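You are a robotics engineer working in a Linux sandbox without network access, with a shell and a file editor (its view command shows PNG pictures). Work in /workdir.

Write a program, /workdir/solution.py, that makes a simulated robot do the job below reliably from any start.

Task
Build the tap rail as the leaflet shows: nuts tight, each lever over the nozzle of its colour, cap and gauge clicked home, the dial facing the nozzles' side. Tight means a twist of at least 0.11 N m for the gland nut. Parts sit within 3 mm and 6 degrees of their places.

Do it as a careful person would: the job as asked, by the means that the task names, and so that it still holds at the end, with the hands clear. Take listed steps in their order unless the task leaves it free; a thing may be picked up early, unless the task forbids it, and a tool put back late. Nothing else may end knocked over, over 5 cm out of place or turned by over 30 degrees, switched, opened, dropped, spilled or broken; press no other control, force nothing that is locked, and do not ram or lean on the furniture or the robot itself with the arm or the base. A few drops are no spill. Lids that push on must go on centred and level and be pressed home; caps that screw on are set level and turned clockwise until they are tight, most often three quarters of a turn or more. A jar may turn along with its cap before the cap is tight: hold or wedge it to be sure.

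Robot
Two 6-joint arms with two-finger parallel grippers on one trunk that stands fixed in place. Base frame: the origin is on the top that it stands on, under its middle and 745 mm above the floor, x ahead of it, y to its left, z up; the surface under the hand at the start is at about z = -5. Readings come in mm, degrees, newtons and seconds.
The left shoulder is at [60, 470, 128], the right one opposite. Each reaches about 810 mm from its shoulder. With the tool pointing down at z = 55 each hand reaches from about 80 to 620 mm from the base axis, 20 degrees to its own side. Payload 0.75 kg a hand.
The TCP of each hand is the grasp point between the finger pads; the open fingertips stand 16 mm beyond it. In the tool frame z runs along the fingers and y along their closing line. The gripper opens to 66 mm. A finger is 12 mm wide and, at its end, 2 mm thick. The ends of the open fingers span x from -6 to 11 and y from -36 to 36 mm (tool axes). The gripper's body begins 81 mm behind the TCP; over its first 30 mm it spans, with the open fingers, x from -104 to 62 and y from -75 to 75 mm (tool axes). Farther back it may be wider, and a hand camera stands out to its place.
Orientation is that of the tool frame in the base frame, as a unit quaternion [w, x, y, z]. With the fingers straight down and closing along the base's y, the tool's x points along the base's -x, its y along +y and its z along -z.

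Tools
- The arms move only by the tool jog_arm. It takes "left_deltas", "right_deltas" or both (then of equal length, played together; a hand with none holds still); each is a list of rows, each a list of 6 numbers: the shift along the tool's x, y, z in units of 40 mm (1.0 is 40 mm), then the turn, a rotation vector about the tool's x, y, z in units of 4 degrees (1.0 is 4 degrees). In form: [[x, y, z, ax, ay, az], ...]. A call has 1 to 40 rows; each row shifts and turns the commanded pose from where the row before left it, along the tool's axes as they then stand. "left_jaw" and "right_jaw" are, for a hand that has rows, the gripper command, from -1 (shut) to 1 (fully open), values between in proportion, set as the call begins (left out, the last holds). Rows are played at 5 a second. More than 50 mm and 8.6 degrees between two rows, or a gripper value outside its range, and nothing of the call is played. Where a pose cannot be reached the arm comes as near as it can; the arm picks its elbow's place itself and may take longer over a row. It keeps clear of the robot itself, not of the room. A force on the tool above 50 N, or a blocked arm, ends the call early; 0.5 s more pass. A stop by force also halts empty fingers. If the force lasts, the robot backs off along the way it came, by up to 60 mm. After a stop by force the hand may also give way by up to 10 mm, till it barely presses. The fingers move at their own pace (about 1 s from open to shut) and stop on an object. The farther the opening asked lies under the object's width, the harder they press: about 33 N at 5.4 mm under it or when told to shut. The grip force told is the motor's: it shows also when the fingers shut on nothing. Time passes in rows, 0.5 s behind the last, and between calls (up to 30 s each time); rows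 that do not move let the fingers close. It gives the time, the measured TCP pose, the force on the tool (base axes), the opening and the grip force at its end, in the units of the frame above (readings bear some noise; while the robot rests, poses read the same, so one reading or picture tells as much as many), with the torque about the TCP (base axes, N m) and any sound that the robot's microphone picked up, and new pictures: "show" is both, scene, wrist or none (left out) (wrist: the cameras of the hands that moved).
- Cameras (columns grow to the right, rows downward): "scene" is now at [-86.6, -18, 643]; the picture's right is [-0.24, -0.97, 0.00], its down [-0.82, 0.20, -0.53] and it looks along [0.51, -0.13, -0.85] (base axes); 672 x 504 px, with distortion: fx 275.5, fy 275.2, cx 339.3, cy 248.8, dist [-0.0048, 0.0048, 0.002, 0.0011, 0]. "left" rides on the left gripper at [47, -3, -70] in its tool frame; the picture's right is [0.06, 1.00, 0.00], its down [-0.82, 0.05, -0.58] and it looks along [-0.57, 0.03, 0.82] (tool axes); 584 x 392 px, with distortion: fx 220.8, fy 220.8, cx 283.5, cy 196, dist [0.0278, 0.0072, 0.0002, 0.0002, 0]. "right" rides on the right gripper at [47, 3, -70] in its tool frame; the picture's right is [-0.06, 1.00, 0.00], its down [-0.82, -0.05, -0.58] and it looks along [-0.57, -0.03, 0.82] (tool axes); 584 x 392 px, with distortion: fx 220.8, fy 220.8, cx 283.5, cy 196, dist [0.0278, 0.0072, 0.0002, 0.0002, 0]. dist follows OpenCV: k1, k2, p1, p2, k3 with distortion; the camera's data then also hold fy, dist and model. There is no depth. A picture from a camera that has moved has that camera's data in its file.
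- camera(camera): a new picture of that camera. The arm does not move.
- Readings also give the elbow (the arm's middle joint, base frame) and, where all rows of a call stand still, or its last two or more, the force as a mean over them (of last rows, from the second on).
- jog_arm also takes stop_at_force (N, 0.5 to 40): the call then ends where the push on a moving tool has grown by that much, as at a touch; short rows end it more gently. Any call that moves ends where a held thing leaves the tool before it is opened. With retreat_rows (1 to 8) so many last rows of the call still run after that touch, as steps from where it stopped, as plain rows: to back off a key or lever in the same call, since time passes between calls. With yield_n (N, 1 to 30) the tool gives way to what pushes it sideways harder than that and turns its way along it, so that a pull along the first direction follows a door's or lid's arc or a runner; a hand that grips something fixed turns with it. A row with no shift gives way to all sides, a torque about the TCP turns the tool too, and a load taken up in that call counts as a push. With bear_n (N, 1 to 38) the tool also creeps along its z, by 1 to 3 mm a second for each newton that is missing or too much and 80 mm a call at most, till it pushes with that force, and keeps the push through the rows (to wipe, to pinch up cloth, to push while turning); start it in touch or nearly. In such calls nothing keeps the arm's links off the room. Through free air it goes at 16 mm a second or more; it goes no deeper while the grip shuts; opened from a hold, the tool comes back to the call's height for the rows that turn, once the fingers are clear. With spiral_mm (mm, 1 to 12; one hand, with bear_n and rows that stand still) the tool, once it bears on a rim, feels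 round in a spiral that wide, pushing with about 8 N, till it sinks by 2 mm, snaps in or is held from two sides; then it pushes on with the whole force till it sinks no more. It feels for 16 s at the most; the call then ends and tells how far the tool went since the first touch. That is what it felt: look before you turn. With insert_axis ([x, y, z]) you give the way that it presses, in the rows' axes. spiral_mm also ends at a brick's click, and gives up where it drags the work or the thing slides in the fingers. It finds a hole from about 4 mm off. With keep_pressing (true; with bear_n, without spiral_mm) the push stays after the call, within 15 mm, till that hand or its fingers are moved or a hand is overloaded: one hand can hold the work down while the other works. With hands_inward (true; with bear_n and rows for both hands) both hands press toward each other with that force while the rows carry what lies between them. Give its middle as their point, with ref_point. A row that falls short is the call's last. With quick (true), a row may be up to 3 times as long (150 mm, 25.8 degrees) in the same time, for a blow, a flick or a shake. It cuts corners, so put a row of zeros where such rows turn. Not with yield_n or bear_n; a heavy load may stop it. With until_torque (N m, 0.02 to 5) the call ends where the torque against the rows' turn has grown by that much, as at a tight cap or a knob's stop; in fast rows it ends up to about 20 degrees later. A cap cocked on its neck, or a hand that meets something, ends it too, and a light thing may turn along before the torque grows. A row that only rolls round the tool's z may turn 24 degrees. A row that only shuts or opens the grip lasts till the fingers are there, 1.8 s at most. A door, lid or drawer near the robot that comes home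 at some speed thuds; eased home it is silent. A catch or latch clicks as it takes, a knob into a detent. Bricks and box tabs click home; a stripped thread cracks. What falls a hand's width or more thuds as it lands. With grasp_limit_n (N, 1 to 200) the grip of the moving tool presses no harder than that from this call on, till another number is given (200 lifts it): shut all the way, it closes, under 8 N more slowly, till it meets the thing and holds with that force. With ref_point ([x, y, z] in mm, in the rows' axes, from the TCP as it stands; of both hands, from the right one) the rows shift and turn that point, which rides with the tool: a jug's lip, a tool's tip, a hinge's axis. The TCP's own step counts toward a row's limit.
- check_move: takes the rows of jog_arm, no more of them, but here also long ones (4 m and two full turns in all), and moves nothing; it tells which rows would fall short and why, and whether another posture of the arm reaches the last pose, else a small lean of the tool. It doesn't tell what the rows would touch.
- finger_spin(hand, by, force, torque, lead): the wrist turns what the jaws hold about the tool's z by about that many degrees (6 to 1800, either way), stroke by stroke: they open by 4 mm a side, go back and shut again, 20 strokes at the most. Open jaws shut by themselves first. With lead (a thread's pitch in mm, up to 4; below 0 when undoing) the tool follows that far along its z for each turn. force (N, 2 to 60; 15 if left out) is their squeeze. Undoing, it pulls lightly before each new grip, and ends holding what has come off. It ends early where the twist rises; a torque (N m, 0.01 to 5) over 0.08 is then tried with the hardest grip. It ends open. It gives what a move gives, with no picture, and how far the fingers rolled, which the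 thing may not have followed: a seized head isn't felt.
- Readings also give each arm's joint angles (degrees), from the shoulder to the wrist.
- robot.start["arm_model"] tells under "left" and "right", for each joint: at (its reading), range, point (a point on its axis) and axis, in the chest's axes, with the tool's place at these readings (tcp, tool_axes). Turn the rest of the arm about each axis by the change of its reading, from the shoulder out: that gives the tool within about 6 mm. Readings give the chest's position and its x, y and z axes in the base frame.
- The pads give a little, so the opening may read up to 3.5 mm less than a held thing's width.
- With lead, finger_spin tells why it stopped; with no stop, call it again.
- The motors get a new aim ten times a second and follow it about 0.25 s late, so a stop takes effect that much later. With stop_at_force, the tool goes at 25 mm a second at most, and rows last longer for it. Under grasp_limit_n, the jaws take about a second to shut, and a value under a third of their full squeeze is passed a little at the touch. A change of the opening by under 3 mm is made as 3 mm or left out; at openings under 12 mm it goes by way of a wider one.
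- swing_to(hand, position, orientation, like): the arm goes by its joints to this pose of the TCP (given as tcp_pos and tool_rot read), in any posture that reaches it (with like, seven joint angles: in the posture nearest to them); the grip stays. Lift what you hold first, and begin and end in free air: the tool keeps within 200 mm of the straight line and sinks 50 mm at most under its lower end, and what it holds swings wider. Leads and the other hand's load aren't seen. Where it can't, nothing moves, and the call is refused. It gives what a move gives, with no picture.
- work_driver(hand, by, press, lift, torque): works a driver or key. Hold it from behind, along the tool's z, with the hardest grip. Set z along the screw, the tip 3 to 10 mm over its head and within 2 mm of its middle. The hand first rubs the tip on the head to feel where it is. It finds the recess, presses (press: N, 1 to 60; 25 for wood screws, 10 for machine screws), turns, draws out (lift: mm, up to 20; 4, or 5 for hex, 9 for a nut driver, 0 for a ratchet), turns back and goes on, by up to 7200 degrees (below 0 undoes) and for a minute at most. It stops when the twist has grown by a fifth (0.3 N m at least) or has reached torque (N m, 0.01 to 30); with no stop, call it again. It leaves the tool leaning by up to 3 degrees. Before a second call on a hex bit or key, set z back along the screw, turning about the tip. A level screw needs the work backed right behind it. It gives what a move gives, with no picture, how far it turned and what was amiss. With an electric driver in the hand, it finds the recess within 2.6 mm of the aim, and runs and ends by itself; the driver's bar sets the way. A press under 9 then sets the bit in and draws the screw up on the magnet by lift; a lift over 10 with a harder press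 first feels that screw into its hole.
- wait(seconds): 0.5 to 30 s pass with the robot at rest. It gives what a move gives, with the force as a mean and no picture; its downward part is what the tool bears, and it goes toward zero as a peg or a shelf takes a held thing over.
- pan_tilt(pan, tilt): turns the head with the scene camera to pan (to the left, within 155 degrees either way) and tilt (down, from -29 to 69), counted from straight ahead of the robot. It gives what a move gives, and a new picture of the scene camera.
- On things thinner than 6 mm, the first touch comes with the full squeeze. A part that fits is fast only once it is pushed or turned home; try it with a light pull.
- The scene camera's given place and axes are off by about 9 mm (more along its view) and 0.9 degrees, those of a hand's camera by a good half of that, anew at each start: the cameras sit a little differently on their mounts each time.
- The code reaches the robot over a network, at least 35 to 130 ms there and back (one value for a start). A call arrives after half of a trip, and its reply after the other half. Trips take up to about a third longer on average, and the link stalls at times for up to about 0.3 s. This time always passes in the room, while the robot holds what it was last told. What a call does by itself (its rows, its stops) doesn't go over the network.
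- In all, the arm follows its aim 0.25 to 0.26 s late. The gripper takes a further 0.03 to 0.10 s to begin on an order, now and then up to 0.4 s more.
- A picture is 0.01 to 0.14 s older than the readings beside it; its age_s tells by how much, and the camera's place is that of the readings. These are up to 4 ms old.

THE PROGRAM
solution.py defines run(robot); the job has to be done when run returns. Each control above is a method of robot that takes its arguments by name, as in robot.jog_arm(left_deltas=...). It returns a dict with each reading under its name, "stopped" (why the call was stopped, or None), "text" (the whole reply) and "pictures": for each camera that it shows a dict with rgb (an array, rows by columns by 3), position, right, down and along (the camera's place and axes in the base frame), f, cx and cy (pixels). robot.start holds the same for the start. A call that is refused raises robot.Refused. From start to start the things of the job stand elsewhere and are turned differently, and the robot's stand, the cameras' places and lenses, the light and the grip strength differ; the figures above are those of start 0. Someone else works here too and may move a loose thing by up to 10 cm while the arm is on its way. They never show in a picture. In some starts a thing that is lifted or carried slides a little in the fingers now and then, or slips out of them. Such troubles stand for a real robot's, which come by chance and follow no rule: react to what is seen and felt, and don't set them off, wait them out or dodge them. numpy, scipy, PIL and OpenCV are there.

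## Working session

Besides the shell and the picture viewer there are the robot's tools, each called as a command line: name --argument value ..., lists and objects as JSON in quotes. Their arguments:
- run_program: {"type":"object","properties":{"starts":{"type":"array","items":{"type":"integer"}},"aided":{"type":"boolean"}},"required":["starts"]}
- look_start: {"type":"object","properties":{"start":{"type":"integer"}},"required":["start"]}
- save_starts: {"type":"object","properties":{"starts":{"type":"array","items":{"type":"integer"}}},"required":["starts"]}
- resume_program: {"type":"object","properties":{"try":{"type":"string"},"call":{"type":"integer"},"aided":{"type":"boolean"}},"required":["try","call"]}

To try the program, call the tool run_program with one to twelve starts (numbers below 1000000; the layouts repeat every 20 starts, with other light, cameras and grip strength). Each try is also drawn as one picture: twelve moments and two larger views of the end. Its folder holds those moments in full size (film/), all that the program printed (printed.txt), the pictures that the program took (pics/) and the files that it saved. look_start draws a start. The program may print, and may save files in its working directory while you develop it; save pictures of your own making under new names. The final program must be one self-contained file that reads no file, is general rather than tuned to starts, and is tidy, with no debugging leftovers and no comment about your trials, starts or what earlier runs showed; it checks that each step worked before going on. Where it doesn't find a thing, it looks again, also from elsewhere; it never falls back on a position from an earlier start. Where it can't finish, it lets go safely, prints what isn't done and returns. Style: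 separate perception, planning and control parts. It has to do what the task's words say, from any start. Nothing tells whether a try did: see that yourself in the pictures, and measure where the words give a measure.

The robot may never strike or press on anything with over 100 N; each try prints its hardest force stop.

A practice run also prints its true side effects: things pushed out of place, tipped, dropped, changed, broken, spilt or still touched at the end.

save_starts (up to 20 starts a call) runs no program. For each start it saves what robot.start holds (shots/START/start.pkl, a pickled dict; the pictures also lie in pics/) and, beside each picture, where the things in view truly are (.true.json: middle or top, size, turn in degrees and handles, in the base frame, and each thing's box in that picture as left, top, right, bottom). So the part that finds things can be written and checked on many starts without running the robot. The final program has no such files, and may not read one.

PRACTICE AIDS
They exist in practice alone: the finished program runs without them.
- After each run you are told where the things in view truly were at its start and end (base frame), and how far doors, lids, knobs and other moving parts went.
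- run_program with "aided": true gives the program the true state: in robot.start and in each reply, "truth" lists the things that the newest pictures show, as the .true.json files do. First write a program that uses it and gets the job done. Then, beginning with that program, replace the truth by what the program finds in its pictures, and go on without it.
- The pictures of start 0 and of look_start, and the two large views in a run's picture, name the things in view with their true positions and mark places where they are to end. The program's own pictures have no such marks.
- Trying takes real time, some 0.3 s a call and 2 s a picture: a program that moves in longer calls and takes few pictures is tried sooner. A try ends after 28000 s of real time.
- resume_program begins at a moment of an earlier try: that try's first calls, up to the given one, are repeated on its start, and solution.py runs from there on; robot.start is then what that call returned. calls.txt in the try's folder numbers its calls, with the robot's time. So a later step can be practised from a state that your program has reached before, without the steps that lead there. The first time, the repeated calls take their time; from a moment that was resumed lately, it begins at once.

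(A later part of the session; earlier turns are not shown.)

View /workdir/v/a.png

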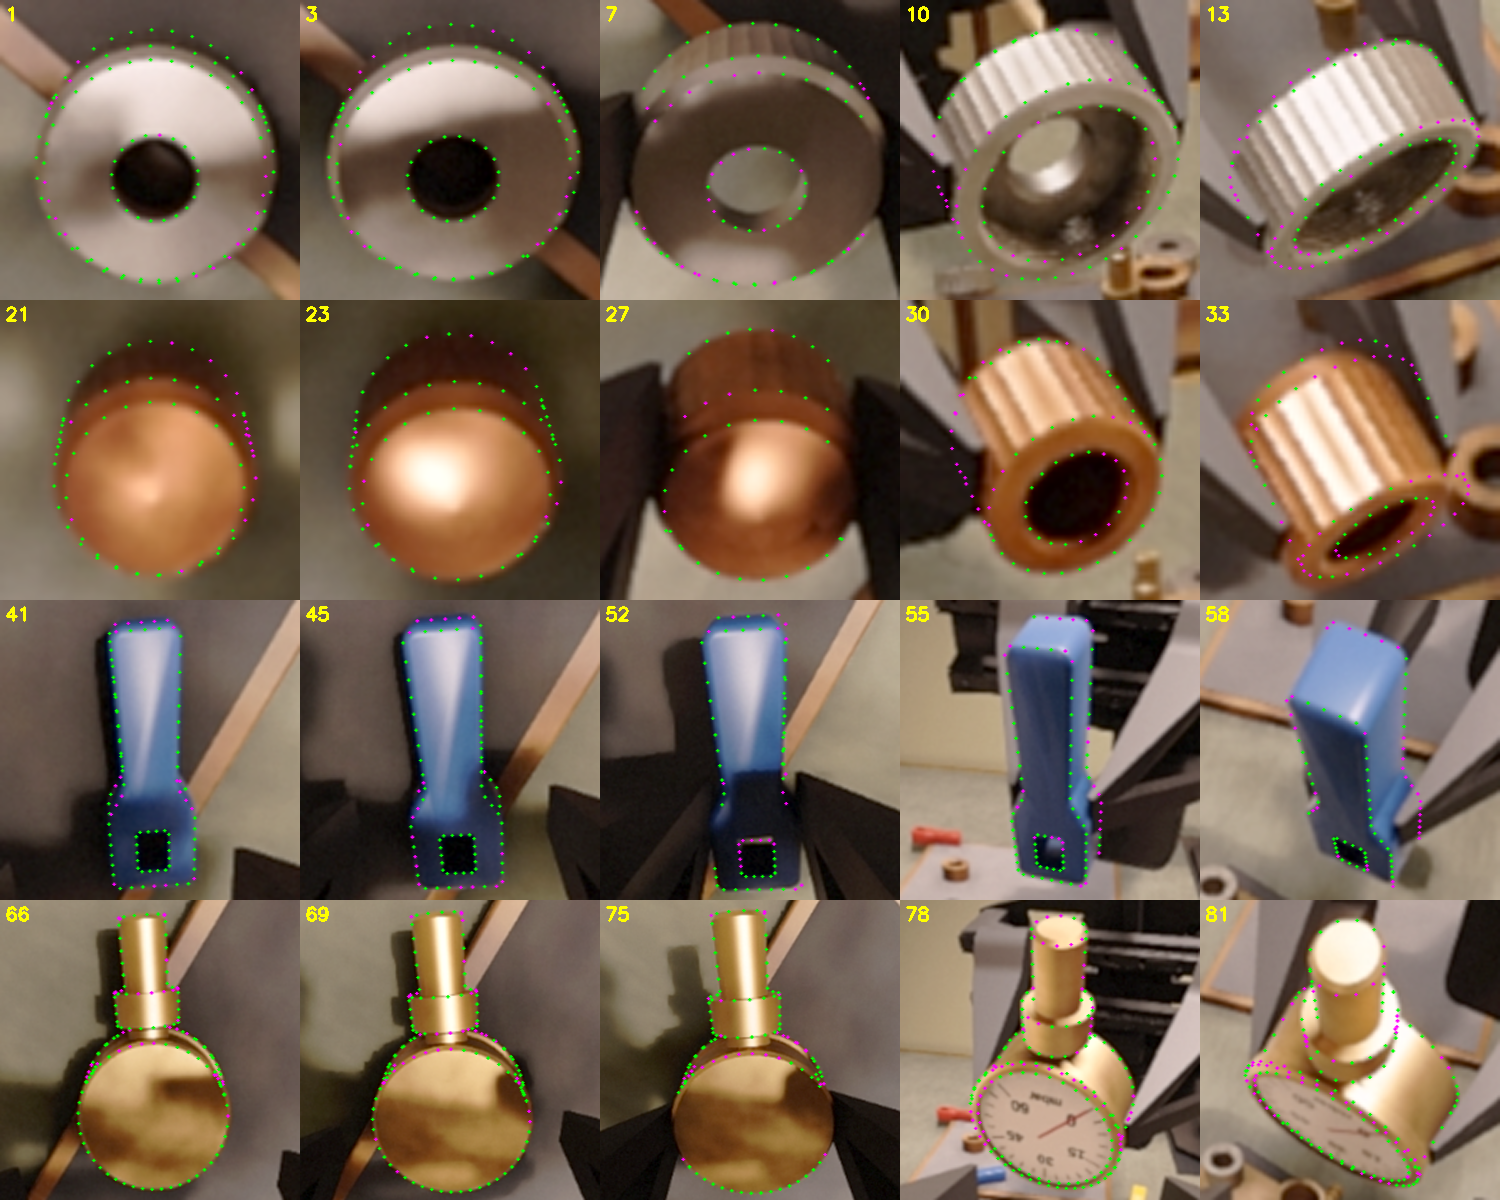

